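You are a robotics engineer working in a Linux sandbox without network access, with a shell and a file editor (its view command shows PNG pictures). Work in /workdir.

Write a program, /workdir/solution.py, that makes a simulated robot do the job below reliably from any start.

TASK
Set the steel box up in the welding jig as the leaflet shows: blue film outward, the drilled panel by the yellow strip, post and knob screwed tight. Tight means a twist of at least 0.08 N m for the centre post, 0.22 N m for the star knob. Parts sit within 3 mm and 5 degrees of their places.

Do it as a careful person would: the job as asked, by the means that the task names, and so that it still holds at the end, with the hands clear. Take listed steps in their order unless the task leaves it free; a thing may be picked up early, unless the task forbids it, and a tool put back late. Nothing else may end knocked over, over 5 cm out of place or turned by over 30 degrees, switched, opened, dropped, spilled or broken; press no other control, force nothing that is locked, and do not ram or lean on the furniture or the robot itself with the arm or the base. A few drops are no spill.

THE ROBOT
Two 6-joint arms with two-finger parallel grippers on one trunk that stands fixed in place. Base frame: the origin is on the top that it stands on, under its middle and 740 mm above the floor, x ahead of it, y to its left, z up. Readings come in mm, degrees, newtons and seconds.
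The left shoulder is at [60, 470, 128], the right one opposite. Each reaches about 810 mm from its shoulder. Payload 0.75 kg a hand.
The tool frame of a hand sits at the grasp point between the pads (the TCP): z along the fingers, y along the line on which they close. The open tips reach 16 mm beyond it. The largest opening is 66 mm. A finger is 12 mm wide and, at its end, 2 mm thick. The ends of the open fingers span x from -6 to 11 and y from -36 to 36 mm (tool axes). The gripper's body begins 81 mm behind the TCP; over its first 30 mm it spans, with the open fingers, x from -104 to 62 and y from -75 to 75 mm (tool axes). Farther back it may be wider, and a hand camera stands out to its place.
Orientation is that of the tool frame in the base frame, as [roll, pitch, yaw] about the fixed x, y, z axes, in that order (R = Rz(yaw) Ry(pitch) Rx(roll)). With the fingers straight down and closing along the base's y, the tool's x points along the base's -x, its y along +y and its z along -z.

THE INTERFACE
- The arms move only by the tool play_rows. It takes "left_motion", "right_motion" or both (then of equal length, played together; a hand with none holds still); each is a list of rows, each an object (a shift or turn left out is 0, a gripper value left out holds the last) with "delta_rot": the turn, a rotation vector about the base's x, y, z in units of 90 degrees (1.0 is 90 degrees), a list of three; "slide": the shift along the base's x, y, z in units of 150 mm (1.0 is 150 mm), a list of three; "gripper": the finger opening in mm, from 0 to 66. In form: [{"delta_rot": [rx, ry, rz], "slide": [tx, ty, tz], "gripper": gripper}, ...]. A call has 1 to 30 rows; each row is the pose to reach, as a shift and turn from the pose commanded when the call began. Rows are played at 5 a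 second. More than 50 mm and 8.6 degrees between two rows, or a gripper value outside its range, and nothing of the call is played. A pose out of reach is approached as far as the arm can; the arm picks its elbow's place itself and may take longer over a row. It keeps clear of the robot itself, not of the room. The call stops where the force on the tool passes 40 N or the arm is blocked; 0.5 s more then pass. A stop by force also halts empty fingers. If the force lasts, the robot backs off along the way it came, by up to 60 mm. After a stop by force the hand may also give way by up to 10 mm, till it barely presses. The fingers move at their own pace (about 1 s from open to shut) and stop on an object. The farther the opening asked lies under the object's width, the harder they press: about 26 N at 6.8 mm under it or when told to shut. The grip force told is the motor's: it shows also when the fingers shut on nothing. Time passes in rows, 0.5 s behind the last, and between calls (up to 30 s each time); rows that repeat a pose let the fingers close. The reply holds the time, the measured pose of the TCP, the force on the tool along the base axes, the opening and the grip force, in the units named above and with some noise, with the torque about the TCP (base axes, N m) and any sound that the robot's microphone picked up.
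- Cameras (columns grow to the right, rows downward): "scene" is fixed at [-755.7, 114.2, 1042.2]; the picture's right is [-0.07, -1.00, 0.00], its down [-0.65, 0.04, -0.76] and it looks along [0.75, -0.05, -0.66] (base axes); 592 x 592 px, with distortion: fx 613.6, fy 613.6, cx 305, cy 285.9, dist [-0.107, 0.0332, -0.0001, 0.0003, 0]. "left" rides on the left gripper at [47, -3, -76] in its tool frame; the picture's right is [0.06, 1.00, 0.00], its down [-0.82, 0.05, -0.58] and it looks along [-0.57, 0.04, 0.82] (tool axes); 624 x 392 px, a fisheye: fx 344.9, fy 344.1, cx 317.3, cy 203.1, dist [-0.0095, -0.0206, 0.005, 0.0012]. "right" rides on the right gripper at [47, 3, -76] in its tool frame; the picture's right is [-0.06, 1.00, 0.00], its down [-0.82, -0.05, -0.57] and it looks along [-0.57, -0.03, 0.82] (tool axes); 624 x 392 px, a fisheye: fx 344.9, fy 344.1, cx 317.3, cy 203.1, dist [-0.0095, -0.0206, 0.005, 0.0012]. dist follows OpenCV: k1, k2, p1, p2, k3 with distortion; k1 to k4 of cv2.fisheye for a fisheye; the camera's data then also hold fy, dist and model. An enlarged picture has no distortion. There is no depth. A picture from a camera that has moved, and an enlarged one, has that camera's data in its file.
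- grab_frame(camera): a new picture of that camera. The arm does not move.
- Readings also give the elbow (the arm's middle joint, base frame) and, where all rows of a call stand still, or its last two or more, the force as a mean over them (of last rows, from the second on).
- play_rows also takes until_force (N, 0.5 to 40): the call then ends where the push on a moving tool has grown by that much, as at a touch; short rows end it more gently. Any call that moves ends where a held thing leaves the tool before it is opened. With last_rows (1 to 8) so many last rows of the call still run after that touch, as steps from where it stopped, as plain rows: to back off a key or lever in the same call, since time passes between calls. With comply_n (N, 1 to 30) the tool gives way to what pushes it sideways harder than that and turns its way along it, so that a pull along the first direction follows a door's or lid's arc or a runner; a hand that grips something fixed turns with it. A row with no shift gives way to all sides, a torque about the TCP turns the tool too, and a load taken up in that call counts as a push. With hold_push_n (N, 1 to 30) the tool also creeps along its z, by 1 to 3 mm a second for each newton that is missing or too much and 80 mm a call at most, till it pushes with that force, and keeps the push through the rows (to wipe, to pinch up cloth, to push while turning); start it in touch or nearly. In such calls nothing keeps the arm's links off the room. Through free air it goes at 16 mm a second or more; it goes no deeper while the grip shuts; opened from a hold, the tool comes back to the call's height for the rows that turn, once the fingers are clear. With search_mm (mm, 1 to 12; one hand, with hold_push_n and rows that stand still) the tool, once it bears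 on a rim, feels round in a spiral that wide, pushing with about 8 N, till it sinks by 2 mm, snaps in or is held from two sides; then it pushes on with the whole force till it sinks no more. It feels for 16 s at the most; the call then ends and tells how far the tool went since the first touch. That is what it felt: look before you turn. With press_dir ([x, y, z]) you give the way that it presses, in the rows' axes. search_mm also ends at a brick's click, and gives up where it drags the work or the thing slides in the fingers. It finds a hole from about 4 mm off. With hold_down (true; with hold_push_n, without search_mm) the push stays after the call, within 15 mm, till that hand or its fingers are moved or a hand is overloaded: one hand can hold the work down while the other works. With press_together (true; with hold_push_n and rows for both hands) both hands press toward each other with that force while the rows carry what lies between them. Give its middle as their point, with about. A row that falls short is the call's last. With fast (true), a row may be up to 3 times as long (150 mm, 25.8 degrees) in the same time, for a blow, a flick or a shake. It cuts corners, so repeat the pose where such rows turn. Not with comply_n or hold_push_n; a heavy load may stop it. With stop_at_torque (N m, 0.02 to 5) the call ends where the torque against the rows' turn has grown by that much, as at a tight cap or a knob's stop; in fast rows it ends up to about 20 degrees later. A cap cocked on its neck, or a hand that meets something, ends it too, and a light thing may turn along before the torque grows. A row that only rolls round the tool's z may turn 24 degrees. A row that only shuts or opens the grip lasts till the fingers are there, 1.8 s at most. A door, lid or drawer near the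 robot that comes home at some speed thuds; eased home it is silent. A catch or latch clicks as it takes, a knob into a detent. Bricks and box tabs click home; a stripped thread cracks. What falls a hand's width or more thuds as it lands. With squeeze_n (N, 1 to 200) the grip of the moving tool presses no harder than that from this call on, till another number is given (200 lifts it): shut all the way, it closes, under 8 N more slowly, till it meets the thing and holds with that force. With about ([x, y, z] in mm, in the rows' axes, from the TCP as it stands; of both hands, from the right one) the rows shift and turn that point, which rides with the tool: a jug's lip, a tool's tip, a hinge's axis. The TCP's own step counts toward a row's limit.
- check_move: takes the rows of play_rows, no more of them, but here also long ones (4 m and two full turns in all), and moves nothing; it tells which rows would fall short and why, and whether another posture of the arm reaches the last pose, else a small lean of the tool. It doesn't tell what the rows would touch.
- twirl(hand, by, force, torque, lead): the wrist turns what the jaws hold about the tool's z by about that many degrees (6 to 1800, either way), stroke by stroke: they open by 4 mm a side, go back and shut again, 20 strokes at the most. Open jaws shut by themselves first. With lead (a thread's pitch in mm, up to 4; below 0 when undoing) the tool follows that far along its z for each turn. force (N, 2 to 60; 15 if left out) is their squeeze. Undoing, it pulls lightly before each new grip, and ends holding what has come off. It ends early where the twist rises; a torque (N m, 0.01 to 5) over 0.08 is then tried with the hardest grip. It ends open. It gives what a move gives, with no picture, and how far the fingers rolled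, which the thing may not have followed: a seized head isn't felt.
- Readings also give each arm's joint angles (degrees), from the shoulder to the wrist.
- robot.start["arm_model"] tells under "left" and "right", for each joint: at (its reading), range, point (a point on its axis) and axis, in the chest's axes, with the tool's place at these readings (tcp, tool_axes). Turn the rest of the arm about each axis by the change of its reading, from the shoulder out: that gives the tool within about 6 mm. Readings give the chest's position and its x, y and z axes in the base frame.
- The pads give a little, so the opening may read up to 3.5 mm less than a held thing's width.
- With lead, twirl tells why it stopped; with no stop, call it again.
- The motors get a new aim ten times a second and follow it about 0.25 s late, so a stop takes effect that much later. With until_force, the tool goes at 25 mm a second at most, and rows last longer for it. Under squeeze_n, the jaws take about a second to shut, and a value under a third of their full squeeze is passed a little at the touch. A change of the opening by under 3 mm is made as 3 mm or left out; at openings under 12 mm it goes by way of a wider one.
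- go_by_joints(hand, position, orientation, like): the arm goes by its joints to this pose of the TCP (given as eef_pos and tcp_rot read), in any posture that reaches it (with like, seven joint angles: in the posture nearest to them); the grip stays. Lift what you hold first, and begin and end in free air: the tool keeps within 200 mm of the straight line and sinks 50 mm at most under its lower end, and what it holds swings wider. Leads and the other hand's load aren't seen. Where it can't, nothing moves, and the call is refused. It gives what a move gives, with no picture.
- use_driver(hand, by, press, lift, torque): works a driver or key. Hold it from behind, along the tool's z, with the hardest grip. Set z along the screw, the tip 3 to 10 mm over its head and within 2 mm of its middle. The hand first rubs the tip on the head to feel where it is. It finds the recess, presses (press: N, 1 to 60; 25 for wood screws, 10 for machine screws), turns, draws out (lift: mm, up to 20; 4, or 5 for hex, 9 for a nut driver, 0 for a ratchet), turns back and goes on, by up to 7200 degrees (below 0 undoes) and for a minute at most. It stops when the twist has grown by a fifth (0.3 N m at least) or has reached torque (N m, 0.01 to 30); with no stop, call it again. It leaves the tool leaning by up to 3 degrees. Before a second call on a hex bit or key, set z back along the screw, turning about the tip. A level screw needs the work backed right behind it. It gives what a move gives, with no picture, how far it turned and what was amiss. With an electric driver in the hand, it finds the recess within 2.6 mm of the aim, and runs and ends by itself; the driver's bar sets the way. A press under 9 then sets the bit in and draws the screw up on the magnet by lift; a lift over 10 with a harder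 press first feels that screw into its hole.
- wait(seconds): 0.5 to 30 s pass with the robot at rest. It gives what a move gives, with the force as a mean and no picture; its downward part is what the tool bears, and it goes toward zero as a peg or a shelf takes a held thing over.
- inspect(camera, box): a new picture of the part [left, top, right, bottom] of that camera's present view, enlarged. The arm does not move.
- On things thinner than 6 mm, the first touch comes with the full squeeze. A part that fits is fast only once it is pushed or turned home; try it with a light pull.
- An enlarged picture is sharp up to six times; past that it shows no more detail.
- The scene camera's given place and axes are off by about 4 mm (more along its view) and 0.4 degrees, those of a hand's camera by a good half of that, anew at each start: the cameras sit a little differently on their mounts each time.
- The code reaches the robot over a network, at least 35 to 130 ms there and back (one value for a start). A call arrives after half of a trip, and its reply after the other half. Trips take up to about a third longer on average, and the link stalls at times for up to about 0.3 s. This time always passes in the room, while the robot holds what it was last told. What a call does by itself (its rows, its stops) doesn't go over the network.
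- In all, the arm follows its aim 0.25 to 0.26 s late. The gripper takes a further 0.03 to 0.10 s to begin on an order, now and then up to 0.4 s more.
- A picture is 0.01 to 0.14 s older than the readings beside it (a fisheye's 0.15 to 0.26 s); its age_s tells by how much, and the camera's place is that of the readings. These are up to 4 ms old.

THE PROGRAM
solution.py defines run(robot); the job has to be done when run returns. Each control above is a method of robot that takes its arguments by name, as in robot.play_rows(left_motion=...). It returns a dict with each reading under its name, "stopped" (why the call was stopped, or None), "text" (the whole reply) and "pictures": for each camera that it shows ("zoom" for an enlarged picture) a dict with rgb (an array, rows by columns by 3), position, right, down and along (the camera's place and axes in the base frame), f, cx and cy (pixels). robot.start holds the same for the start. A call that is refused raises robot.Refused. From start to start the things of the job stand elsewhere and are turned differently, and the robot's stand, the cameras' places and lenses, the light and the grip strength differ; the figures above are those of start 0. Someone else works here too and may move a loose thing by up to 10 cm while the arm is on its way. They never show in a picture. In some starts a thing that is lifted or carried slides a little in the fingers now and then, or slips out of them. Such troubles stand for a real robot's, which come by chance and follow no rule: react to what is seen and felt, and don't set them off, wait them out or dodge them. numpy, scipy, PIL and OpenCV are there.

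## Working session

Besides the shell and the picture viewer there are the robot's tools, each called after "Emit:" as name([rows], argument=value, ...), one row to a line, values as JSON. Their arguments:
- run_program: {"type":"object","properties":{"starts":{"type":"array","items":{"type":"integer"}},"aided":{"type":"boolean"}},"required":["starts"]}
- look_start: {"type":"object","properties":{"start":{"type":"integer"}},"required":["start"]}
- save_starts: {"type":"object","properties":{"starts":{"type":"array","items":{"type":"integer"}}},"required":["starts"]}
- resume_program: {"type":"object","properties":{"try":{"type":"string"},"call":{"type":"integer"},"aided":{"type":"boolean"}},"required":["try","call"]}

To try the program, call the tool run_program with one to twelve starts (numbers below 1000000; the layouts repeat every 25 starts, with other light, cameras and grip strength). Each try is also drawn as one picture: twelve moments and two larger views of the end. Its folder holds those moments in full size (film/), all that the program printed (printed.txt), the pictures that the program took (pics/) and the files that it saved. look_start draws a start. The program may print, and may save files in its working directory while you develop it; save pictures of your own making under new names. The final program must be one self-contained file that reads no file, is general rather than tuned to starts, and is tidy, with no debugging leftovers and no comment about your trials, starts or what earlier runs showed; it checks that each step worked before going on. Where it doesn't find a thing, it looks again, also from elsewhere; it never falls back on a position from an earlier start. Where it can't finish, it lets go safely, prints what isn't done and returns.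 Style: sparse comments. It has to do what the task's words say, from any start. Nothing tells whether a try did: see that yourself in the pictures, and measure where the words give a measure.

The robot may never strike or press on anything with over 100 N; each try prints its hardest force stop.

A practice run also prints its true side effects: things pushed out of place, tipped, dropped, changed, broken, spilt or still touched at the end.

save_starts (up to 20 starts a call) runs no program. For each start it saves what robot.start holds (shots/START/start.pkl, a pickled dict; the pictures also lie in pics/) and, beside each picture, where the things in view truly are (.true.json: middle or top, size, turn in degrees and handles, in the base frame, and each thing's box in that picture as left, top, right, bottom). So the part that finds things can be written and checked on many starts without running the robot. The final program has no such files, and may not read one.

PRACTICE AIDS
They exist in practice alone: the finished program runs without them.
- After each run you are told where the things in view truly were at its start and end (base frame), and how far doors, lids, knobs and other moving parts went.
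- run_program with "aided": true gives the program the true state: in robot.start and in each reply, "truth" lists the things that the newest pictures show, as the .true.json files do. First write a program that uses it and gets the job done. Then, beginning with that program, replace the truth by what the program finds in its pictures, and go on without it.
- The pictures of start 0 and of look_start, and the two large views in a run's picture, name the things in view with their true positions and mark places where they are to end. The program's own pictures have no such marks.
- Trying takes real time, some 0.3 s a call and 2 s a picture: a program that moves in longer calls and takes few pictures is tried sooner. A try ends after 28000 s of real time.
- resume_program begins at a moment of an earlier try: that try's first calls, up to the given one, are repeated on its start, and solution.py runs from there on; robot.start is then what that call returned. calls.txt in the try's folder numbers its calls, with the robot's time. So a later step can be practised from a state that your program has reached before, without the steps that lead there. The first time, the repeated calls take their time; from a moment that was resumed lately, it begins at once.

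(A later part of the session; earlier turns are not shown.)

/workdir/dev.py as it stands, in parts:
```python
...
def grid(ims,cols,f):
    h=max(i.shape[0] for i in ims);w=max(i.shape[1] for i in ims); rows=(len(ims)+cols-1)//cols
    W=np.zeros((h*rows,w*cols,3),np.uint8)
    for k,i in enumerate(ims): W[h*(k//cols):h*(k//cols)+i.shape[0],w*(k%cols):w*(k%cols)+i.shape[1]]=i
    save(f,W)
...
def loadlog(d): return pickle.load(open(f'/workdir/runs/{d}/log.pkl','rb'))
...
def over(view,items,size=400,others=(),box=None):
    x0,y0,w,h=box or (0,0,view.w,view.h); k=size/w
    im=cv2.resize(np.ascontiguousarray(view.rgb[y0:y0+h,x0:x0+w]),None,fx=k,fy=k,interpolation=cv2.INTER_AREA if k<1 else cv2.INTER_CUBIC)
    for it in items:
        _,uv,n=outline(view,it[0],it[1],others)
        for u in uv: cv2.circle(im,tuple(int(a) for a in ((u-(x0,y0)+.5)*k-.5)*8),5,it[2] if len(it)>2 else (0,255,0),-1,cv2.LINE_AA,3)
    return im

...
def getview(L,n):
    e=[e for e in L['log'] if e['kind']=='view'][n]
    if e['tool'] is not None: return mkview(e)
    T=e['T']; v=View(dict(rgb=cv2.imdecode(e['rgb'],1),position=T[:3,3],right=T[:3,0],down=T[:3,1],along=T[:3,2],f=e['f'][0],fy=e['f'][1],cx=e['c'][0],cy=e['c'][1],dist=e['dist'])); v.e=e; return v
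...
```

```bash
cd /workdir; cat src/i_world.py; sed -n 1,138p src/d_parts.py
```

```text
def loft(sections, step):
    """Points on the skin of a body given as rectangles (z, x0, x1, y0, y1), with its first end."""
    points = []
    for a, b in zip(sections, sections[1:]):
        for z, x0, x1, y0, y1 in np.linspace(a, b, 1 + math.ceil(abs(a[0] - b[0]) / step)):
            x, y = np.meshgrid(np.linspace(x0, x1, 1 + math.ceil((x1 - x0) / step)),
                               np.linspace(y0, y1, 1 + math.ceil((y1 - y0) / step)))
            skin = np.ones(x.shape, bool)
            skin[1:-1, 1:-1] = not points
            points.append(np.stack([x[skin], y[skin], 0 * x[skin] + z], 1))
    return np.vstack(points)


def with_radius(P, r):
    return np.hstack([P, np.full((len(P), 1), r)])


FINGER = np.vstack([loft([(16, -3, 7.2, 0, 2), (-2, -9, 13, 1.5, 10)], 4.5),
                    loft([(-7, -11, 15, 2, 12.5), (-38, -22, 26, 4, 27), (-66, -20, 22, 5, 27)], 9)])
PALM = np.vstack([loft([(-73, -27, 27, -78, 78), (-105, -30, 30, -78, 78)], 10),
                  loft([(-115, -30, 30, -30, 30), (-170, -35, 35, -35, 35)], 18),
                  loft([(-81, -104, -55, -24, 24), (-135, -104, -55, -24, 24)], 12),
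                  loft([(-105, -45, -35, -15, 15), (-135, -45, -35, -15, 15)], 10),
                  loft([(-71, 48, 55, -12, 12), (-83, 39, 63, -12, 12), (-98, 30, 52, -12, 12)], 8)])
BETWEEN = with_radius(np.linspace((2, 0, 4), (2, 0, -66), 9), 6)
CORNERS = PALM[ConvexHull(PALM).vertices]
NIMBLE = 5.0


@functools.lru_cache(64)
def hand_points(opening, give=0.0):
    """Balls that make up the hand; the fingers may come nearer to things than the rest."""
    finger = FINGER + Y * opening / 2
    return np.vstack([with_radius(np.vstack([finger, finger * (1, -1, 1)]), -NIMBLE), with_radius(PALM, -give)])


class World:
    """What is known to stand on the table."""

    def __init__(self, shoulder):
        self.shoulder = shoulder
        trunk, feet, (x, y) = Shape(), Shape(), shoulder[:2]
        trunk.drums += [(0, 0, 50, 0, 110)]
        trunk.slabs += [(pose((-105, 0, 392), rot(Y * -17.8)), vec(26, 26, 325))]
        feet.drums += [(x, side * y, r, 0, height) for side in (1, -1) for r, height in ((105, 25), (62, 150))]
        self.trunk, self.feet = Thing("trunk", trunk, T=np.eye(4)), Thing("feet", feet, T=np.eye(4))
        self.jig, self.leaflet = Thing("jig", make_jig()), Thing("leaflet", make_leaflet())
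        self.rack, self.board = Thing("panel rack", make_rack()), Thing("peg board", make_board(), "tan")
        self.post, self.cover, self.knob = new_post(), new_cover(), new_knob()
        self.ring = new_disc("purge ring", "ochre", 0.1, 21, 10.45, 14)
        self.washer = new_disc("washer", "white", 0.02, 15, 5.85, 10)
        self.blocks = [new_block() for _ in range(4)]
        self.drilled, self.plain = new_panel("drilled panel", 75, True), new_panel("long panel", 75)
        self.short = [new_panel("short panel", 50) for _ in range(2)]
        self.panels = [self.drilled, self.plain] + self.short
        self.parts = [self.post, self.ring, *self.blocks, *self.panels, self.cover, self.washer, self.knob]
        self.ground = [vec(x, y), vec(x, -y)]

    def known(self, *skip):
        things = [self.trunk, self.jig, self.leaflet, self.rack, self.board] + self.parts
        return [t for t in things if t.T is not None and t not in skip]

    def stack(self, base):
        """The jig or the rack, with the parts in it."""
        return [base] + [p for p in self.parts if p.base is base]

    def group(self, base):
        return Group([(t.shape, inv(base.T) @ t.T) for t in self.stack(base)])

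    def move(self, base, T):
        D = T @ inv(base.T)
        for thing in self.stack(base):
            thing.T = D @ thing.T

    def rebase(self, T):
        """Change over to the frame in which the jig has this pose; each arm reckons in one of its own."""
        D = T @ inv(self.jig.T)
        for thing in [self.trunk, self.jig, self.leaflet, self.rack, self.board] + self.parts:
            thing.T, thing.last = (None if U is None else D @ U for U in (thing.T, thing.last))

    def lose(self, thing):
        thing.last, thing.T, thing.base, thing.relaid = thing.T, None, None, False

    def free_slots(self):
        taken = [apply(inv(self.rack.T), p.centre)[0] for p in self.stack(self.rack)[1:]]
        return [pose((x, 0, 10), rz(90)) for x in RACK_SLOTS if all(abs(x - t) > 20 for t in taken)]

    def obstacles(self, *skip):
        return Obstacles(self.known(*skip), self.feet)

    def surroundings(self, part):
        """Everything, with the table at the height at which a part is seen to lie on it."""
        low = part.lowest(part.T)
        return Obstacles(self.known(), self.feet, max(low, -4) * (low < 2.5))

    def screens(self, *skip):
        return [(t.shape, t.T) for t in self.known(*skip) + [self.feet]]

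    def tops(self, thing):
        """What a thing may come to lie on, with the heights."""
        tops = [(self.board, 12.0), (self.jig, FEET + PLATE)]
        if self.cover.base:
            tops.append((self.cover, FEET + PLATE + 77))
        return [(base, top) for base, top in tops if base.T is not None and base is not thing]

    def levels(self, spot, thing):
        """The heights of what a thing near this spot may lie on."""
        levels = [0.0]
        for base, top in self.tops(thing):
            beyond = (np.abs(apply(inv(base.T), spot)) - base.skin.max(0))[:2].max()
            levels = levels * int(beyond > -25) + [top] * int(beyond < 15)
        return levels

    def bare_spots(self, part):
        """Places with room between things that were seen on the table, the handiest first."""
        table, obstacles = cv2.convexHull(np.float32(self.ground)), self.obstacles(part)
        options, spots = [], []
        for distance, bearing in itertools.product(range(270, 601, 30), range(-82, 41, 4)):
            spot = self.shoulder * (1, 1, 0) + rz(bearing) @ X * distance
            room = obstacles.distance(vec(*spot[:2], 15, 0.7 * part.radius)[None], table=False, limit=110)
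            if room > 12 and cv2.pointPolygonTest(table, (float(spot[0]), float(spot[1])), True) > 0:
                options.append((abs(distance - 390) / 5 + max(0, -45 - bearing) - room, spot))
        for _, spot in sorted(options, key=lambda o: o[0]):
            spots += [spot] * all(norm(spot - other) > 80 for other in spots)
        return spots


class Obstacles:
    def __init__(self, things, feet, table=0.0):
        self.table = table
        frames, halves, rounds = [], [], []
        for thing in things + [feet]:
            for T, half, is_round in thing.shape.solids:
                frames.append(thing.T @ T)
                halves.append(half)
                rounds.append(is_round)
        frames = np.array(frames)
        self.R, self.centre = frames[:, :3, :3], frames[:, :3, 3]
        self.half, self.round = np.array(halves), np.array(rounds)
        self.extent = (np.abs(self.R) @ self.half[..., None])[..., 0]
        self.foreign = np.arange(len(frames)) < len(frames) - len(feet.shape.drums)

    def distance(self, balls, table=True, among=True, limit=40.0):
        """The least gap between the balls and anything else, up to a limit."""
        P, r = balls[:, :3], balls[:, 3]
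        least = min(limit, float((P[:, 2] - r).min()) - self.table) if table else limit
        reach = self.extent + limit + r.max()
        near = ((self.centre - reach < P.max(0)) & (self.centre + reach > P.min(0))).all(1) & among
        for k in np.flatnonzero(near):
            close = (np.abs(P - self.centre[k]) < reach[k]).all(1)
            if close.any():
                Q = np.abs((P[close] - self.centre[k]) @ self.R[k])
                if self.round[k]:
                    Q = np.stack([np.hypot(Q[:, 0], Q[:, 1]), 0 * Q[:, 0], Q[:, 2]], 1)
                Q -= self.half[k]
                d = np.linalg.norm(np.maximum(Q, 0), axis=1) + np.minimum(Q.max(1), 0)
                least = min(least, float((d - r[close]).min()))
        return least

    def around(self, T, balls, **options):
        return self.distance(np.hstack([apply(T, balls[:, :3]), balls[:, 3:]]), **options)

    def around_arm(self, q, shoulder):
        points = chain(q, shoulder)[0]
        links = [with_radius(np.linspace(points[1], points[2], 9)[2:], 42),
                 with_radius(np.linspace(points[2], points[3], 9), 48)]
        return self.distance(np.vstack(links), among=self.foreign)


def raised(T, height, shoulder):
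    """The pose at least so high, drawn in where the arm is too short for it."""
    T = shifted(T, Z * max(0.0, height - T[2, 3]))
    w = T[:3, 3] - HAND * T[:3, 2] - shoulder
    room = math.sqrt(max(585 ** 2 - w[2] ** 2, 0))
    return shifted(T, -unit(w * (1, 1, 0)) * max(0.0, norm(w[:2]) - room))


def route(arm, obstacles, start, end, balls, margin=14.0, escapes=2):
    """Corners in joint space of a free way between two postures, or None. It also keeps over any low stray thing."""
    def clearance(q):
        T = arm.model.tool(q, arm.load)
        lowest = apply(T, balls[:, :3])[:, 2].min()
        return vec(obstacles.around(T, balls), obstacles.around_arm(q, arm.shoulder), lowest - 28)

    def passable(a, b, widening=4):
        n = math.ceil(max(np.abs(b - a) * (0.55, 0.55, 0.45, 0.25, 0.25, 0.15)))
        first, last = clearance(a) - 1, clearance(b) - 1
        for s in np.random.default_rng(0).permutation(np.linspace(0, 1, n + 2)[1:-1]):
            needed = np.minimum(first + widening * n * s, last + widening * n * (1 - s)).clip(max=margin)
            if (clearance(a + (b - a) * s) < needed).any():
                return False
        return True

    def escape(q):
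        T = forward(q, arm.shoulder)
        directions = [-T[:3, 2]] + [rz(a) @ X + Z / 2 for a in range(0, 360, 45)]
        near = [backward(shifted(T, 35 * d), arm.shoulder) for d in directions]
        near = [p for p in near if arm.slack(p) > 0 and passable(q, p, 0)]
        return max(near, key=lambda p: clearance(p).min(), default=q)

    def over(q, height):
        return backward(raised(forward(q, arm.shoulder), height, arm.shoulder), arm.shoulder)

    def hub(q, height):
        middle = backward(pose(arm.afield(0, 320) + Z * height, downward(0)), arm.shoulder)
        return vec(q[0], *middle[1:5], q[5])

    ways = [[]]
    for height in (110, 140, 175, 215, 260, 330):
        a, b = over(start, height), over(end, height)
        ways += [[b], [a], [a, b]]
    for height in (215, 260, 330):
        a, b = over(start, height), over(end, height)
        ways += [[a, hub(start, height), b], [a, hub(end, height), b], [a, hub(start, height), hub(end, height), b],
                 [hub(start, height), hub(end, height)]]
    for way in ways:
        if all(arm.slack(q) > min(1, arm.slack(start), arm.slack(end)) - 0.5 for q in way):
            corners = [start] + [q for q in way if min(norm(q - start), norm(q - end)) > 0.01] + [end]
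            if all(clearance(q).min() >= margin for q in corners[1:-1]) and all(map(passable, corners, corners[1:])):
                return corners[1:]
    if not escapes:
        return None
    a, b = (escape(q) if clearance(q)[:2].min() < 25 else q for q in (start, end))
    way = route(arm, obstacles, a, b, balls, margin, escapes - 1)
    return way and [a] + way + [end]


FEET, PLATE = 4.0, 12.0
TIPS, PAD = 16.0, 2.2
PINS = vec(97.0, 72.0)
RACK_SLOTS = (-69, -23, 23, 69)


def rectangle(x, y, centre=(0, 0)):
    return np.array([(-x, -y), (x, -y), (x, y), (-x, y)]) + centre


def make_jig():
    s = Shape(3.0)
    s.box((-128.85, -103.7, 0), (128.85, 103.7, PLATE), foot=False)
    s.loop(rectangle(110.35, 7.25, (0, -96.15)), PLATE + 0.2)
    s.step = 1.8
    for a, b in ((1, 1), (1, -1), (-1, 1), (-1, -1)):
        s.rod(a * 119, b * 94, 4.85, PLATE, PLATE + 3.7)
        for x, y in ((a * 16, b * PINS[1]), (a * PINS[0], b * 16)):
            s.rod(x, y, 4, PLATE, PLATE + 12.5, (True, False))
            s.circle((x, y, PLATE + 15.85), 2.55)
        foot = rectangle(6.8, 6.8, (a * 82.5, b * 57.45))
        s.prism(foot, PLATE, PLATE + 12, ends=(True, False))
        s.boxes.append((vec(*foot[0], PLATE), vec(*foot[2], PLATE + 14)))
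        s.loop(rectangle(5.1, 5.1, (a * 83.5, b * 58.45)), PLATE + 17.95)
    s.circle((0, 0, PLATE + 11), 3)
    return s


def make_hand(opening):
    s = Shape()
    y = opening / 2
    s.boxes += [(vec(-8, -y - 8, -5), vec(12, y + 8, 16)), (vec(-22, -y - 27, -73), vec(26, y + 27, -5)),
                (vec(-30, -78, -105), vec(30, 78, -73)), (vec(-104, -25, -135), vec(63, 25, -75)),
                (vec(-40, -40, -240), vec(40, 40, -105))]
    return s


def make_fingertips(opening):
    s = Shape()
    for k in (1, -1):
        y = k * opening / 2
        for s.step, a, b in ((0.7, (6.7, y, 16), (-2.4, y, 16)), (0.15, (7.2, y + k * 0.25, 16), (7.2, y + k, 16)),
                             (1.5, (-3.45, y + k * 0.15, 14.2), (-9.5, y + k * 1.8, -5.6))):
            s.line(a, b, -Z)
    return s


def make_block():
    s = Shape(2.0)
    s.prism([(-20.5, 0), (20.5, 0), (20.5, 10), (-2.5, 10), (-2.5, 28), (-8.35, 28), (-10.15, 24.5), (-10.15, 5),
             (-12.85, 5), (-12.85, 24.5), (-14.65, 28), (-20.5, 28)], -28, 28, (Y, Z, X))
    s.boxes += [(vec(-28, y0, 0), vec(28, y1, z)) for y0, y1, z in (
        (-20.5, 20.5, 5), (-10.1, 20.5, 10), (-20.5, -14.65, 28), (-8.35, -2.5, 28), (-15, -12.9, 24), (-10.1, -8, 24))]
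    for x in (-16, 16):
        s.circle((x, 9.55, 10), 4.5)
        s.circle((x, 9.55, 0), 4.5, -Z)
    return s


def make_post():
    s = Shape(2.0, True)
    s.rod(0, 0, 8, 0.5, 70.7, (True, False))
    s.rod(0, 0, 3.92, 72.5, 115.5, (False, False))
    s.step = 0.8
    s.circle((0, 0, 72.5), 6.4)
    s.circle((0, 0, 115.5), 3.92, Z, 1)
    s.circle((0, 0, 116.8), 2.93)
    return s


def make_disc(outer, mouth, height):
    s = Shape(1.2, True)
    s.rod(0, 0, outer, 0.65, height - 0.65, (False, False))
    for level, face in ((0, -Z), (height, Z)):
        s.circle(Z * level - 0.3 * face, outer - 0.3, face, 1)
        s.circle(Z * level, mouth, face)
    return s


def make_knob():
    s = Shape(1.2)
    radii = 18.1 + 1.9 * np.cos(np.radians(np.arange(0, 360, 4)) * 6)
    s.prism(radial(radii - 0.3), 11.5, 23.7)
    s.walls.append((radial(radii), 12.3, 23))
    s.rod(0, 0, 9.55, 0, 11.2, (True, False))
    s.circle((0, 0, 0), 5.8, -Z)
    s.drums += [(0, 0, 15.8, 11.5, 23.7)] + [(x, y, 4.3, 11.5, 23.7) for x, y in radial(np.full(6, 15.3))]
    return s


def make_cover():
    s = Shape(2.5)
    s.box((-77.2, -55.5, 8), (77.2, 55.5, 9.9))
    for side in (-1, 1):
        s.line((-77, side * 55.5, 0), (77, side * 55.5, 0), Y * side)
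        s.boxes.append((vec(-77, side * 54.5 - 1, 0), vec(77, side * 54.5 + 1, 8)))
    s.step = 1.0
    s.rod(0, 0, 11.85, 9.9, 29.9)
    s.circle((0, 0, 30.2), 6.1)
    return s


def make_panel(half, drilled=False):
    """The blue film faces +y."""
    s = Shape(2.5)
    s.box((-half, -1, 0), (half, 1, 70))
    s.loop(rectangle(27.5, half - 7.7, (35, 0)), 1, (Z, X, Y))
    for x in (-45, 45) * drilled:
        for side in (-1, 1):
            s.circle((x, side, 35), 10, Y * side)
    return s


def make_rack():
    s = Shape(3.0)
    s.box((-90, -40, 0), (90, 40, 10))
    for x in RACK_SLOTS:
        for rib in (x - 6.5, x + 6.5):
            s.box((rib - 4.3, -40, 10), (rib + 4.3, 40, 28), foot=False)
    return s


def make_board():
    s = Shape(3.0)
    s.box((-100, -32, 0), (100, 32, 12))
    return s


def make_leaflet():
    """A sheet that leans back on its stand; the print faces -y."""
    s = Shape(8.0)
    face = pose((0, -22, 132), rot(X * 60))
    s.loop(rectangle(210, 150) + (0, face[:3, 1] @ face[:3, 3]), face[:3, 2] @ face[:3, 3], face[:3, :3].T)
    s.slabs += [(face @ pose(-2 * Z), vec(210, 151, 2)), (pose((0, 70, 130)), vec(210, 26, 130))]
    s.boxes.append((vec(-210, -92, 0), vec(210, 96, 4)))
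    return s
```

```bash
cd /workdir; cat src/e_fit.py; cat dev.py mkresume.py t38.py
```

```text
def sample(image, uv):
    flat = uv.reshape(-1, 2).astype(np.float32)
    pad = -len(flat) % 1024
    grid = np.vstack([flat, np.zeros((pad, 2), np.float32)]).reshape(-1, 1024, 2)
    out = cv2.remap(image, grid, None, cv2.INTER_LINEAR, borderMode=cv2.BORDER_REPLICATE)
    return out.reshape((-1,) + image.shape[2:])[:len(flat)].reshape(uv.shape[:-1] + image.shape[2:])


def screened(P, eye, others, grow):
    hidden = np.zeros(len(P), bool)
    for shape, T in others:
        hidden |= shape.hides(apply(inv(T), P), apply(inv(T), eye), grow)
    return hidden


class Group:
    """Shapes that keep their poses to one another."""

    round = False

    def __init__(self, members):
        self.members = members

    def seen_from(self, eye):
        points, directions = [], []
        for k, (shape, T) in enumerate(self.members):
            P, D = shape.seen_from(apply(inv(T), eye))
            P = apply(T, P)
            keep = ~screened(P, eye, self.members[:k] + self.members[k + 1:], 0.5)
            points.append(P[keep])
            directions.append(D[keep] @ T[:3, :3].T)
        return np.vstack(points), np.vstack(directions)


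def outline(view, shape, T, others=()):
    """Edge points of a shape that the picture can show: model points, pixels and their normals."""
    eye = view.T[:3, 3]
    P, D = shape.seen_from(apply(inv(T), eye))
    W = apply(T, P)
    uv = view.project(W)
    along = view.project(apply(T, P + 0.2 * D)) - uv
    keep = view.inside(uv, 3) & ((W - eye) @ view.T[:3, 2] > 5)
    keep &= np.linalg.norm(along, axis=1) > 0.04 * view.f[0] / np.linalg.norm(W - eye, axis=1)
    keep[keep] = view.past_fingers(W[keep], uv[keep])
    keep[keep] = ~screened(W[keep], eye, [*others, *view.screens], 1.2)
    along = unit(along[keep])
    return P[keep], uv[keep], np.stack([-along[:, 1], along[:, 0]], 1)


def edge_offsets(view, uv, normals, reach):
    """Up to three edges across each point: offsets in pixels and strengths."""
    t = np.arange(-reach - 1.5, reach + 1.51, 0.5)
    along = np.stack([normals[:, 1], -normals[:, 0]], 1)
    grid = uv[:, None] + t[None, :, None] * normals[:, None]
    profile = sum(sample(view.lab, grid + k * along[:, None]) for k in (-1.2, 0, 1.2)) / 3
    g = np.linalg.norm(profile[:, 4:] - profile[:, :-4], axis=2) / 2
    a, b, c = g[:, :-2], g[:, 1:-1], g[:, 2:]
    peak = np.where((b > a) & (b >= c) & (b > 0.3 * g.max(1, keepdims=True)), b, 0)
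    where = t[3:-3] + 0.25 * (a - c) / np.minimum(a - 2 * b + c, -1e-6)
    best = np.argsort(-peak, 1)[:, :3]
    return np.take_along_axis(where, best, 1), np.take_along_axis(peak, best, 1)


def nudged(T, x):
    return T @ pose(x[:3], rot(x[3:]))


def deviation(T, ref):
    D = inv(ref) @ T
    return np.concatenate([D[:3, 3], rotvec(D[:3, :3])])


class Fit:
    def __init__(self, T, share=0.0, count=0, info=None):
        self.T, self.share, self.count = T, share, count
        self.info = np.zeros((6, 6)) if info is None else info
        self.score = count * (2 - 1 / share) if share else -1e6


def refine(views, shape, T, sigma, reaches=(6, 3, 2), others=(), frame=None, prior=None):
    """Fit a shape's edges to pictures; sigma is how far it may stray, in mm and degrees of a frame on it."""
    prior = T if prior is None else prior
    F = np.eye(4) if frame is None else inv(prior) @ frame
    A = np.kron(np.eye(2), F[:3, :3].T)
    A[:3, 3:] = F[:3, :3].T @ np.radians(np.cross(np.eye(3), F[:3, 3])).T
    stiff = A.T @ np.diag(1 / np.square(np.array(sigma, float))) @ A
    stiff[5, 5] += 1e4 * shape.round
    fit = Fit(T)
    for reach in reaches:
        found = []
        for view in views:
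            P, uv, normals = outline(view, shape, T, others)
            if len(P):
                found.append((view, P, uv, normals) + edge_offsets(view, uv, normals, reach))
        if sum(len(f[1]) for f in found) < 8:
            return Fit(T)
        for width in (1.0, 0.7, 0.5, 0.4):
            width = max(1.1, width * reach)
            info, pull, good, total = np.zeros((6, 6)), np.zeros(6), 0, 0
            for view, P, uv, normals, offsets, strength in found:
                now = view.project(apply(T, P))
                slope = np.stack([((view.project(apply(T, P + 0.05 * e)) - now) * normals).sum(1) / 0.05
                                  for e in np.eye(3)], 1)
                J = np.hstack([slope, np.cross(P, slope) * np.pi / 180])
                miss = offsets - ((now - uv) * normals).sum(1)[:, None]
                trust = np.clip((strength - view.grain) / (3 * view.grain), 0, 1)
                weight = trust * np.maximum(1 - (miss / (1.5 * width)) ** 2, 0) ** 2
                pick = np.arange(len(P)), weight.argmax(1)
                w, miss = weight[pick], miss[pick]
                info += J.T @ (J * w[:, None])
                pull += J.T @ (w * miss)
                near = max(1.1, 0.3 * view.f[0] / norm(T[:3, 3] - view.T[:3, 3]))
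                good += int(((w > 0.1) & (np.abs(miss) < near)).sum())
                total += len(P)
            T = nudged(T, np.linalg.solve(info + stiff, pull - stiff @ deviation(T, prior)))
            fit = Fit(T, good / total, good, info)
    return fit


def edge_scores(view, uv, normals, blur):
    """How well the picture's edges run along the given ones; the last but one axis is averaged."""
    t = sample(view.tensor(blur), uv)
    nx, ny = normals[..., 0], normals[..., 1]
    return (t[..., 0] * (nx * nx - ny * ny) + t[..., 1] * 2 * nx * ny).mean(-1)


def best_shift(view, shape, T, reach, others=(), blur=1.5):
    """The shift in the picture at which the shape's edges match best: (score, from, to)."""
    _, uv, normals = outline(view, shape, T, others)
    if len(uv) < 8:
        return -1.0, view.c, view.c
    thin = slice(None, None, 1 + len(uv) // 250)
    steps = np.arange(-reach, reach + 0.1, blur)
    shifts = np.stack(np.meshgrid(steps, steps), -1).reshape(-1, 2)
    scores = edge_scores(view, uv[thin] + shifts[:, None], normals[thin], blur)
    k = int(scores.argmax())
    return float(scores[k]), uv.mean(0), uv.mean(0) + shifts[k]


def search(view, shape, T, reach, yaws=(0,), others=(), about=None):
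    """For each turn about the vertical, the best level shift within reach: (score, pose), best first."""
    scale = view.f[0] / norm(T[:3, 3] - view.T[:3, 3])
    blur = min((1.2, 1.8, 2.7, 4, 6), key=lambda b: abs(b - reach * scale / 14))
    steps = np.arange(-reach, reach + 0.01, blur / scale)
    shifts = np.stack(np.meshgrid(steps, steps), -1).reshape(-1, 2)
    found = []
    for yaw in yaws:
        U = turned(T, rz(yaw), about)
        P, uv, normals = outline(view, shape, U, others)
        if len(P) >= 12:
            thin = slice(None, None, 1 + len(P) // 200)
            W = apply(U, P[thin])
            slope = np.stack([view.project(W + e) - uv[thin] for e in (X, Y)])
            scores = edge_scores(view, uv[thin] + np.tensordot(shifts, slope, 1), normals[thin], blur)
            k = int(scores.argmax())
            found.append((float(scores[k]), shifted(U, vec(*shifts[k], 0))))
    return sorted(found, key=lambda f: -f[0])


def swing(view, T, start, end):
    """The pose turned about the camera, so that one pixel goes to another."""
    a, b = view.rays(np.array([start, end])) @ view.T[:3, :3].T
    return turned(T, between(a, b), view.T[:3, 3])


def likeliest(tries, count):
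    return [T for _, T in sorted(tries, key=lambda t: -t[0])[:count]]


def best(fits):
    return max(fits, key=lambda f: f.score, default=Fit(np.eye(4)))
import glob,json,pickle,sys,os
from PIL import Image
for _f in sorted(glob.glob('/workdir/src/[a-y]_*.py')): exec(compile(open(_f).read(),_f,'exec'))
np.set_printoptions(precision=2,suppress=True,linewidth=200)
def loadpic(f):
    d=json.load(open(f.replace('.png','.json'))); d['rgb']=np.array(Image.open(f).convert('RGB')); return d
def save(f,im): Image.fromarray(im).save(f)
def draw(view,items,scale=1,others=()):
    im=cv2.resize(view.rgb,None,fx=scale,fy=scale,interpolation=cv2.INTER_CUBIC)
    cs,_=cv2.findContours((~view.free).astype(np.uint8),cv2.RETR_LIST,cv2.CHAIN_APPROX_SIMPLE)
    cv2.drawContours(im,[(c*scale).astype(np.int32) for c in cs],-1,(0,120,255),1)
    for it in items:
        sh,T=it[:2]; col=it[2] if len(it)>2 else (0,255,0)
        _,uv,n=outline(view,sh,T,others)
        for u in uv:
            x,y=np.round((u+0.5)*scale-0.5).astype(int); im[max(y,0):y+1+(scale>1),max(x,0):x+1+(scale>1)]=col
    return im
def grid(ims,cols,f):
    h=max(i.shape[0] for i in ims);w=max(i.shape[1] for i in ims); rows=(len(ims)+cols-1)//cols
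    W=np.zeros((h*rows,w*cols,3),np.uint8)
    for k,i in enumerate(ims): W[h*(k//cols):h*(k//cols)+i.shape[0],w*(k%cols):w*(k%cols)+i.shape[1]]=i
    save(f,W)
def bundle(build,p,obs,free,iters=4,reach=2.5,sigma=(20,20,20,5,5,5),damp=2.0):
    p=dict(p)
    for it in range(iters):
        sh=build(p); alt=[build({**p,k:p[k]+1e-3}) for k in free]
        H=np.eye(len(free))*damp; g=np.zeros(len(free)); shares=[]
        for o in obs:
            v,T=o[:2]; oth=o[2] if len(o)>2 else ()
            f=refine([v],sh,T,sigma,(3,2),oth); T=o[1]=f.T; shares.append(f.share)
            P,uv,n=outline(v,sh,T,oth)
            if len(P)<10: continue
            off,st=edge_offsets(v,uv,n,reach)
            w=np.clip((st-v.grain)/(3*v.grain),0,1)*np.maximum(1-(off/(reach*1.1))**2,0)**2; k=w.argmax(1); i=np.arange(len(P)); w=w[i,k]; off=off[i,k]
            sl=np.stack([((v.project(apply(T,P+0.05*e))-uv)*n).sum(1)/0.05 for e in np.eye(3)],1); Jp=np.hstack([sl,np.cross(P,sl)*np.pi/180])
            cols=[]
            for a in alt:
                P2,uv2,_=outline(v,a,T,oth)
                if len(P2)!=len(P) or np.abs(P2-P).max()>0.05:
                    j=((P[:,None]-P2[None])**2).sum(2).argmin(1); ok=np.abs(P2[j]-P).max(1)<0.05
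                    cols.append(((uv2[j]-uv)*n).sum(1)/1e-3*ok)
                else: cols.append(((uv2-uv)*n).sum(1)/1e-3)
            Jk=np.stack(cols,1); A=Jp.T@(Jp*w[:,None])+np.diag(1/np.square(sigma)); B=Jp.T@(Jk*w[:,None]); Ai=np.linalg.inv(A)
            H+=Jk.T@(Jk*w[:,None])-B.T@Ai@B; g+=Jk.T@(w*off)-B.T@Ai@(Jp.T@(w*off))
        d=np.linalg.solve(H,g)
        for k,x in zip(free,d): p[k]+=x
        print(it,round(np.mean(shares),3),{k:round(float(p[k]),2) for k in free})
    return p
def qof(r,side='left'):
    j=r[side+'_joint angles']; g=-1 if side=='left' else 1
    return vec(g*j[0],j[1]+CRANK,j[3]-CRANK,g*j[4],j[5],g*j[6])
def mkview(e):
    T=e['T']; v=View(dict(rgb=cv2.imdecode(e['rgb'],1),position=T[:3,3],right=T[:3,0],down=T[:3,1],along=T[:3,2],f=e['f'][0],fy=e['f'][1],cx=e['c'][0],cy=e['c'][1],dist=e['dist'],model='fisheye' if e['fisheye'] else ''))
    v.q,v.tool,v.given,v.opening,v.tag,v.t,v.e=e['q'],e['tool'],e['given'],e['opening'],e['tag'],e['t'],e; v.mask_fingers(v.tool,v.opening+1.2*(e['load']>0)); return v
def loadlog(d): return pickle.load(open(f'/workdir/runs/{d}/log.pkl','rb'))
def views(L,tag=""): return [mkview(e) for e in L['log'] if e['kind']=='view' and e['tag'].startswith(tag)]
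def recal(L,vs):
    m=Calibration(vec(60,470,128)); m.x=L['x']; m.mount=L['mount']
    for v in vs:
        v.tool=m.tool(v.q,v.e['load']); v.T=v.tool@m.camera(v.given); v.mask_fingers(v.tool,v.opening)
    return vs
def over(view,items,size=400,others=(),box=None):
    x0,y0,w,h=box or (0,0,view.w,view.h); k=size/w
    im=cv2.resize(np.ascontiguousarray(view.rgb[y0:y0+h,x0:x0+w]),None,fx=k,fy=k,interpolation=cv2.INTER_AREA if k<1 else cv2.INTER_CUBIC)
    for it in items:
        _,uv,n=outline(view,it[0],it[1],others)
        for u in uv: cv2.circle(im,tuple(int(a) for a in ((u-(x0,y0)+.5)*k-.5)*8),5,it[2] if len(it)>2 else (0,255,0),-1,cv2.LINE_AA,3)
    return im

def recal(L,vs):
    if 'newx' not in L:
        m=Calibration(vec(60,470,128)); m.mount=L['mount']; m.origin=shifted(L['jig'],Z*(FEET-L['jig'][2,3])); m.x=L['x'].copy(); m.x[30:]=0
        if L['jig'][2,3]<1:
            jig=make_jig()
            for v in views(L,'calib')[3:]+views(L,'survey'):
                f=refine([v],jig,L['jig'],LOOSE,(8,6,4,3,2))
                if f.share>.68 and f.count>150: m.learn(v.q,0,v,f)
        L['newx']=m
    m=L['newx']
    for v in vs:
        v.tool=m.tool(v.q,v.e['load']); v.T=v.tool@m.camera(v.given); v.mask_fingers(v.tool,v.opening)
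    return vs

def say(*a,**k): pass
def keep(*a,**k): pass
import types
def world_at(L,e,key='after'):
    w=World(vec(60,470,128))
    for t,T in zip([w.jig,w.leaflet,w.rack,w.board]+w.parts,e.get(key) or e['before']): t.T=T
    return w
def getview(L,n):
    e=[e for e in L['log'] if e['kind']=='view'][n]
    if e['tool'] is not None: return mkview(e)
    T=e['T']; v=View(dict(rgb=cv2.imdecode(e['rgb'],1),position=T[:3,3],right=T[:3,0],down=T[:3,1],along=T[:3,2],f=e['f'][0],fy=e['f'][1],cx=e['c'][0],cy=e['c'][1],dist=e['dist'])); v.e=e; return v
def showviews(d,ns,size=624,cols=2,plain=False,box=None):
    L=loadlog(d); ims=[]
    for n in ns:
        v=getview(L,n); w=world_at(L,v.e); bx=box or (0,0,v.w,v.h); k=size/bx[2]
        im=over(v,[],size,box=bx)
        if not plain:
          for t in w.known(w.trunk):
            _,uv,_=outline(v,t.shape,t.T,w.screens(t))
            for u in uv[::2]: cv2.circle(im,tuple(int(a) for a in ((u-bx[:2]+.5)*k-.5)*8),4,(0,255,0) if isinstance(t,Part) else (255,0,255),-1,cv2.LINE_AA,3)
        cv2.putText(im,str(n),(4,16),0,.55,(255,255,0),2); ims.append(im)
    grid(ims,cols,'/tmp/a.png')
TAG=['']
def goodbad(v,shape,T,size,box,others=()):
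    im=over(v,[],size,box=box); k=size/box[2]
    P,uv,n=outline(v,shape,T,others); off,st=edge_offsets(v,uv,n,2)
    near=max(1.1,0.3*v.f[0]/norm(T[:3,3]-v.T[:3,3]))
    ok=((np.abs(off)<near)&(st>v.grain*1.5)).any(1)
    for u,g in zip(uv,ok): cv2.circle(im,tuple(int(a) for a in ((u-box[:2]+.5)*k-.5)*8),12,(0,255,0) if g else (0,200,255),-1,cv2.LINE_AA,3)
    return im
def heldview(d,n):
    L=loadlog(d); v=getview(L,n); w=world_at(L,v.e); return v,w,w.parts[v.e['held']]
def wrap(a, period=360.0): return (a + period / 2) % period - period / 2
# python3 mkresume.py RUN VIEW 'code' : builds a dev solution.py that goes on from that view of an earlier try
from dev import *
import base64,subprocess
run,n,code=sys.argv[1],int(sys.argv[2]),sys.argv[3]
L=loadlog(run); vs=[e for e in L['log'] if e['kind']=='view']; e=vs[n]
warm=float(np.median([mkview(v).table_warmth() for v in vs[3:10] if v['tool'] is not None and v['fisheye']]))
x=L['x'].copy(); x[30:]=0
seen=find_jig(View(loadpic(sorted(glob.glob(f'runs/{run}/pics/*scene.png'))[0])),make_jig())
S=dict(x=x.tolist(),mount=L['mount'].tolist(),jig=L['jig'].tolist(),fix=(L['jig']@inv(seen)).tolist(),warm=warm,held=e['held'],G=None if e['G'] is None else e['G'].tolist(),
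       T=[None if T is None else T.tolist() for T in e['before']],first=[None if T is None else T.tolist() for T in vs[20]['before']])
open('resume_part.py','w').write('''
STATE=%r
def resumed(self):
    S, w, arm = STATE, self.world, self.arm
    jig = w.jig
    m = arm.model; m.x, m.mount, m.origin, m.sights = np.array(S['x']), np.array(S['mount']), np.array(S['jig']), [0] * 9
    arm.warmth = S['warm']
    for t, T, F in zip(allthings(w), S['T'], S['first']):
        t.T = None if T is None else np.array(T)
        if F is not None: w.ground.append(apply(np.array(F), t.middle)[:2])
        if T is None and F is not None: t.last = np.array(F)
    for p in w.parts:
        if p.T is not None and norm((p.centre - jig.centre)[:2]) < 95: p.base = jig
        elif p.T is not None and p in w.panels: p.base = w.rack
    self.scene = View(self.robot.grab_frame(camera='scene')['pictures']['scene']); self.scene_fix = np.array(S['fix']); self.scene.T = self.scene_fix @ self.scene.T
    if S['held'] is not None:
        self.held, self.G = w.parts[S['held']], np.array(S['G']); self.held.base = None; arm.load = self.held.mass; self.width = arm.opening + 1; self.clear = arm.T[2, 3]
    arm.fix_aim(); arm.look()
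%s
Job.assemble = resumed
'''%(S,''.join('    '+l+'\n' for l in code.splitlines())))
subprocess.run(['python3','build.py','dev','resume_part.py'])
calls=[l.split() for l in open(f'runs/{run}/calls.txt') if l[0].isdigit()]
print('call',[c for c in calls if abs(float(c[1])-e['t'])<0.3])
from dev import *
import time
class A:
    shoulder=vec(60,470,128); load=0
def setup(run):
    L=loadlog(run); a=Arm.__new__(Arm); a.shoulder=vec(60,470,128); a.load=0; a.mirror=1; a.model=Calibration(a.shoulder); a.model.x=L['x']; a.model.mount=L['mount']
    w=World(a.shoulder); vs=[e for e in L['log'] if e['kind']=='view']
    return L,a,w,vs
def at(w,e,key='before'):
    for t,T in zip([w.jig,w.leaflet,w.rack,w.board]+w.parts,e[key]): t.T=T
    w.ground+=[t.centre[:2] for t in w.known()]
def plan(P,part,seat):
    t=time.time()
    def seats():
        yield seat
        yield from P.stopovers(part,seat,part.rest+(not part.relaid))
    for s in seats():
        c=P.choose(part,s)
        if c:
            k=P.placing(part,c.grip.G,c.grip.width,s,P.world.obstacles(part))[1]
            T=part.T@c.G
            print(part.name,part.centre,'cost %.1f gripcost %.1f w%d o%d lean %d'%(c.cost,c.grip.cost,c.grip.width,c.opening,lean(T)),'bold' if s.manner is BOLD else '','direct' if s is seat else 'stop tilt %d lean %d'%(angle(s.goal(k)[:3,2],Z),lean(s.goal(k)@c.grip.G)),P.arm.model.joints(T,0),'palm %.1f'%apply(T,PALM)[:,2].min(),'%.1fs'%(time.time()-t))
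            return None if s is seat else s.goal(k)
    print(part.name,part.centre,'NONE','%.1fs'%(time.time()-t))
def chain_plan(P,part,seat):
    part.relaid=False
    for _ in range(5):
        T=plan(P,part,seat)
        if T is None: return
        part.T=T; part.relaid=True
if __name__=='__main__':
  for run,name in (('028_start17','washer'),('028_start3','cover'),('028_start5','blocks'),('028_start0','knob'),('028_start1','knob')):
    L,a,w,vs=setup(run); print(run)
    e=[e for e in vs if e['tag']=='centre post'][0]; at(w,e); P=Planner(a,w); jig=w.jig
    seat={'washer':Seat(jig,spun(PLATE+97),(20,)),'cover':Seat(jig,spun(PLATE+67,180),(42,8)),'blocks':Seat(jig,[block_pose(s) for s in range(4)],(16,)),'knob':Seat(jig,spun(PLATE+114),(4,),steepest=3)}[name]
    for part in (w.blocks if name=='blocks' else [getattr(w,name)]):
        chain_plan(P,part,seat); part.T=None
```

```bash
cd /workdir; for r in 054_start148 054_start157 041_start79 043_start53; do echo == $r; grep -n "TROUBLE\|Stopped" runs/$r/say.txt | head -8; python3 - <<E
from dev import *
L=loadlog('$r'); vs=[e for e in L['log'] if e['kind']=='view']
print(len(vs), [(i,round(e['t']),e['held']) for i,e in enumerate(vs) if 'panel' in e['tag']][-45:])
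E
done; cat src/z_dev.py
```

```text
== 054_start148
352:604 v77 TROUBLE the arm was stopped on its way
409:774 v108 TROUBLE the short panel is not where it was seen
460:924 v136 TROUBLE the short panel is not where it was seen
511:1075 v164 TROUBLE the short panel is not where it was seen
562:1225 v192 TROUBLE the short panel is not where it was seen
613:1376 v220 TROUBLE the short panel is not where it was seen
664:1526 v248 TROUBLE the short panel is not where it was seen
715:1677 v276 TROUBLE the short panel is not where it was seen
445 [(400, 2343, None), (401, 2350, None), (402, 2355, None), (403, 2359, None), (404, 2364, None), (405, 2372, None), (406, 2376, None), (407, 2380, None), (408, 2385, None), (409, 2392, None), (410, 2397, None), (411, 2401, None), (412, 2406, None), (413, 2414, None), (414, 2418, None), (415, 2422, None), (416, 2428, None), (417, 2436, None), (418, 2441, None), (419, 2444, None), (420, 2450, None), (421, 2457, None), (422, 2462, None), (423, 2466, None), (424, 2471, None), (425, 2478, None), (426, 2483, None), (427, 2487, None), (428, 2492, None), (429, 2500, None), (430, 2504, None), (431, 2508, None), (432, 2514, None), (433, 2521, None), (434, 2526, None), (435, 2529, None), (436, 2535, None), (437, 2542, None), (438, 2547, None), (439, 2550, None), (440, 2556, None), (441, 2563, None), (442, 2568, None), (443, 2572, None), (444, 2577, None)]
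== 054_start157
284:554 v59 TROUBLE the arm was stopped on its way
315:640 v83 TROUBLE the long panel is not to be found
345:725 v107 TROUBLE the long panel is not to be found
375:809 v131 TROUBLE the long panel is not to be found
405:893 v155 TROUBLE the long panel is not to be found
435:978 v179 TROUBLE the long panel is not to be found
465:1062 v203 TROUBLE the long panel is not to be found
495:1146 v227 TROUBLE the long panel is not to be found
327 [(282, 1347, None), (283, 1350, None), (284, 1352, None), (285, 1354, None), (286, 1357, None), (287, 1359, None), (288, 1363, None), (289, 1366, None), (290, 1370, None), (291, 1375, None), (292, 1378, None), (293, 1380, None), (294, 1382, None), (295, 1386, None), (296, 1388, None), (297, 1391, None), (298, 1393, None), (299, 1397, None), (300, 1403, None), (301, 1407, None), (302, 1412, None), (303, 1417, None), (304, 1421, None), (305, 1427, None), (306, 1431, None), (307, 1434, None), (308, 1436, None), (309, 1438, None), (310, 1441, None), (311, 1443, None), (312, 1447, None), (313, 1450, None), (314, 1454, None), (315, 1459, None), (316, 1461, None), (317, 1464, None), (318, 1466, None), (319, 1469, None), (320, 1472, None), (321, 1474, None), (322, 1477, None), (323, 1481, None), (324, 1487, None), (325, 1490, None), (326, 1496, None)]
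== 041_start79
129:348 v29 TROUBLE the slotted block was missed
144:382 v30 TROUBLE the arm was stopped on its way
408:797 v84 TROUBLE the arm was stopped on its way
439:886 v108 TROUBLE the short panel is not to be found
469:998 v132 TROUBLE the short panel is not to be found
499:1086 v156 TROUBLE the short panel is not to be found
529:1174 v180 TROUBLE the short panel is not to be found
559:1261 v204 TROUBLE the short panel is not to be found
400 [(355, 1822, None), (356, 1825, None), (357, 1827, None), (358, 1830, None), (359, 1833, None), (360, 1835, None), (361, 1838, None), (362, 1841, None), (363, 1845, None), (364, 1851, None), (365, 1853, None), (366, 1856, None), (367, 1858, None), (368, 1861, None), (369, 1864, None), (370, 1867, None), (371, 1870, None), (372, 1874, None), (373, 1880, None), (374, 1883, None), (375, 1889, None), (376, 1894, None), (377, 1898, None), (378, 1904, None), (379, 1910, None), (380, 1912, None), (381, 1915, None), (382, 1918, None), (383, 1920, None), (384, 1923, None), (385, 1926, None), (386, 1929, None), (387, 1933, None), (388, 1938, None), (389, 1940, None), (390, 1943, None), (391, 1946, None), (392, 1949, None), (393, 1952, None), (394, 1955, None), (395, 1957, None), (396, 1962, None), (397, 1967, None), (398, 1971, None), (399, 1977, None)]
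== 043_start53
277:530 v59 TROUBLE the arm was stopped on its way
309:611 v83 TROUBLE the long panel is not to be found
339:691 v107 TROUBLE the long panel is not to be found
369:771 v131 TROUBLE the long panel is not to be found
399:851 v155 TROUBLE the long panel is not to be found
429:930 v179 TROUBLE the long panel is not to be found
459:1010 v203 TROUBLE the long panel is not to be found
489:1090 v227 TROUBLE the long panel is not to be found
327 [(282, 1282, None), (283, 1284, None), (284, 1286, None), (285, 1289, None), (286, 1291, None), (287, 1293, None), (288, 1296, None), (289, 1298, None), (290, 1302, None), (291, 1307, None), (292, 1309, None), (293, 1312, None), (294, 1314, None), (295, 1317, None), (296, 1320, None), (297, 1322, None), (298, 1324, None), (299, 1328, None), (300, 1334, None), (301, 1337, None), (302, 1343, None), (303, 1347, None), (304, 1351, None), (305, 1356, None), (306, 1361, None), (307, 1364, None), (308, 1366, None), (309, 1368, None), (310, 1371, None), (311, 1373, None), (312, 1376, None), (313, 1378, None), (314, 1381, None), (315, 1387, None), (316, 1389, None), (317, 1391, None), (318, 1394, None), (319, 1396, None), (320, 1399, None), (321, 1401, None), (322, 1404, None), (323, 1408, None), (324, 1413, None), (325, 1416, None), (326, 1422, None)]


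import pickle, time, traceback, sys
LOG = []
def wrap(a, period=360.0): return (a + period / 2) % period - period / 2
np.set_printoptions(precision=2, suppress=True, linewidth=200)
_look, _note = Arm.look, Arm.note
TAG = ['']; NOW = [0.0]; CELL = [None]; CALLS = [0]; TRUTH = []
_out = open('say.txt', 'w')
def _fmt(a):
    if isinstance(a, Thing): return a.name + ('(lost)' if a.T is None else '(%.0f,%.0f,%.1f t%.0f y%.0f)' % (*a.centre, angle(a.T[:3, 2], Z), heading(a.T[:3, 0])))
    if isinstance(a, np.ndarray): return '[' + ' '.join('%.1f' % v for v in a.ravel()) + ']'
    if isinstance(a, tuple): return ' '.join(map(_fmt, a))
    if isinstance(a, float): return '%.2f' % a
    return str(a)
def say(*a, loud=False):
    s = '%.0f v%d ' % (NOW[0], sum(e['kind'] == 'view' for e in LOG) - 1) + _fmt(a)
    _out.write(s + '\n'); _out.flush()
    if loud: print(s)
    c = CELL[0]
    if c is not None:
        for e in LOG[::-1]:
            if e['kind'] == 'view':
                if c.held and e.get('tool') is not None and gap(e['tool'], c.arm.T)[0] < 0.5: c.held.T = c.arm.T @ inv(c.G)
                if abs(e['t'] - NOW[0]) < 0.01 or 'after' not in e: e['after'] = [None if t.T is None else t.T.copy() for t in allthings(c.world)]
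                break
def allthings(w): return [w.jig, w.leaflet, w.rack, w.board] + w.parts
def keep(v, tag=None, arm=None):
    c = CELL[0]
    LOG.append(dict(kind='view', tag=tag or TAG[0], rgb=cv2.imencode('.png', v.rgb)[1], T=v.T, f=v.f, c=v.c, dist=v.dist, fisheye=v.fisheye, q=getattr(v, 'q', None), tool=getattr(v, 'tool', None),
                    given=getattr(v, 'given', None), opening=arm and arm.opening, t=NOW[0], load=arm and arm.load, G=c and c.G, held=c and c.held and c.world.parts.index(c.held),
                    before=c and [None if t.T is None else t.T.copy() for t in allthings(c.world)]))
def _look2(self, *a, **k):
    v = _look(self, *a, **k); keep(v, None, self)
    return v
def _note2(self, r):
    _note(self, r); NOW[0] = r['t']
    if True:
        LOG.append(dict(kind='move', side=self.side, tag=TAG[0], t=r['t'], q=self.q, goal=getattr(self, 'goal', None), way=getattr(self, 'way', None), bias=getattr(self, 'bias', None), load=self.load,
                        T=self.T, F=r[self.side+'_force'], M=r[self.side+'_moment'], opening=self.opening, grip=r[self.side+'_grip_force'], stopped=r['stopped'], text=r['text']))
        if r['stopped'] or 'out of reach' in r['text'] or 'sound' in r['text'].lower(): say('REPLY', r['stopped'], ' | '.join(l for l in r['text'].splitlines() if not l.startswith(('left', 'right', 'chest', 't:')))[:400])
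_send = Arm.send
def _send2(self, *a, **k):
    r = _send(self, *a, **k)
    if LOG[-1]['kind'] == 'move': LOG[-1]['aim'] = self.aim; LOG[-1]['rows'] = len(a[0])
    return r
Arm.look, Arm.note, Arm.send = _look2, _note2, _send2
_init = Scout.__init__
def _init2(self, *a):
    _init(self, *a); CELL[0] = self
Scout.__init__ = _init2
def dump(**k):
    c = CELL[0]
    pickle.dump(dict(log=LOG, x=c.arm.model.x, mount=c.arm.model.mount, jig=c.world.jig.T, end=[t.T for t in allthings(c.world)], **k), open('log.pkl', 'wb'))
SEEN = []
def _watch(r):
    c = CELL[0]
    for t in r.get('truth', []):
        p = vec(*t['centre']); key = t['name']
        if c and c.held and norm(p - apply(c.arm.T @ inv(c.G), c.held.middle)) < 30 and key.split()[-1] == c.held.name.split()[-1]:
            if TAG[0] != 'screw': _out.write('   HELD %s %s y%.0f t%.0f\n' % (key, _fmt(p), t['yaw'], t['tilt']))
            continue
        same = [s for s in SEEN if s[0] == key]
        if not any(norm(s[1] - p) < 1.5 and abs(wrap(s[2] - t['yaw'])) < 2 and abs(s[3] - t['tilt']) < 2 for s in same):
            SEEN[:] = [s for s in SEEN if not (s[0] == key and norm(s[1] - p) < 15)] + [(key, p, t['yaw'], t['tilt'])]
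            if TAG[0] not in ('calib', ''): _out.write('   TRUTH %s %s y%.0f t%.0f\n' % (key, _fmt(p), t['yaw'], t['tilt']))
    return r
class Spy:
    def __init__(s, robot): s.r = robot
    def __getattr__(s, k):
        a = getattr(s.r, k)
        return (lambda **kw: _watch(a(**kw))) if k in ('grab_frame', 'inspect') else a
_run = run
def run(robot):
    _watch(robot.start); t0 = time.time(); _run(Spy(robot)); import resource; print('real %.0f s, sim %.0f s, cpu %.0f s, peak %.0f MB' % (time.time() - t0, NOW[0], time.process_time(), resource.getrusage(0).ru_maxrss / 1e3))
def truth(c, part):
    r = c.robot.r.grab_frame(camera='left') if 'truth' in c.robot.start else {}
    return str([(t['centre'], t['yaw'], t['tilt']) for t in r.get('truth', []) if t['name'].split()[-1] == part.name.split()[-1]])
```

```bash
cd /workdir; python3 - <<'E'
from dev import *
ims=[]
for r,ns in (('054_start148',(78,79,80)),('054_start157',(60,61,62)),('041_start79',(85,86,87)),('043_start53',(60,61,62))):
    L=loadlog(r)
    for n in ns:
        v=getview(L,n); im=over(v,[],430); cv2.putText(im,r+' %d'%n,(4,16),0,.55,(255,255,0),2); ims.append(im)
grid(ims,3,'/tmp/a.png')
E
sed -n 340,356p runs/054_start148/say.txt; sed -n 276,288p runs/054_start157/say.txt
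```

```text
584 v76 go 1
591 v77 rack 0.70 443 [0.4 -0.0 0.0 -0.1 -0.3 0.1]
591 v77 review short panel(426,525,45.2 t0 y138) 0.96 68 [-0.1 -0.0 -0.0 0.1 0.0 -0.2]
591 v77 review peg board(561,452,5.9 t0 y44) 0.89 51 [-0.0 -0.3 -0.2 -0.0 -0.0 -0.0]
591 v77 review washer(526,463,24.0 t35 y5) 0.16 24 [1.8 5.8 -1.8 14.6 5.4 0.2]
597 v77 creep 0.82 1.69 [-0.6 -0.5 -0.6 0.1 -1.5 -0.4]
598 v77 creep -0.88 0.30 [1.5 -0.2 1.4 -0.0 -0.6 -0.4]
600 v77 at grip [-0.5 0.7 -0.3 0.2 0.1 -0.1]
601 v77 gripped 1.20 [-0.9 0.4 -1.6 0.0 0.4 -0.5]
602 v77 lifted [-0.0 -0.1 -0.5 -0.1 -0.1 -0.1] 1.20
602 v77 go 2
604 v77 REPLY stopped in row 4 (left hand): the held thing left the tool; the commanded pose is now the measured one stopped in row 4 (left hand): the held thing left the tool; the commanded pose is now the measured one
604 v77 TROUBLE the arm was stopped on its way
607 v77 recover 12.00 False
610 v77 go 1
   TRUTH short side panel [405.0 496.0 29.0] y-40 t90
613 v78 go 1
542 v59 review peg board(562,374,4.3 t0 y34) 0.99 89 [-0.6 0.7 0.2 0.0 0.1 -0.1]
547 v59 creep 1.32 0.55 [-0.4 -0.1 -1.2 0.3 -1.2 0.1]
548 v59 creep 0.51 0.55 [0.8 0.2 0.1 0.2 -0.4 0.1]
549 v59 at grip [0.3 -0.0 -0.1 0.1 -0.2 0.1]
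551 v59 gripped 1.50 [0.0 -0.1 -0.1 0.2 -0.1 0.1]
552 v59 lifted [-0.0 -0.4 0.0 -0.2 -0.1 -0.2] 1.50
552 v59 go 3
554 v59 REPLY stopped in row 4 (left hand): the held thing left the tool; the commanded pose is now the measured one stopped in row 4 (left hand): the held thing left the tool; the commanded pose is now the measured one
554 v59 TROUBLE the arm was stopped on its way
557 v59 recover 12.00 False
558 v59 go 1
   TRUTH long side panel [436.0 521.0 29.0] y-36 t90
561 v60 go 1
```

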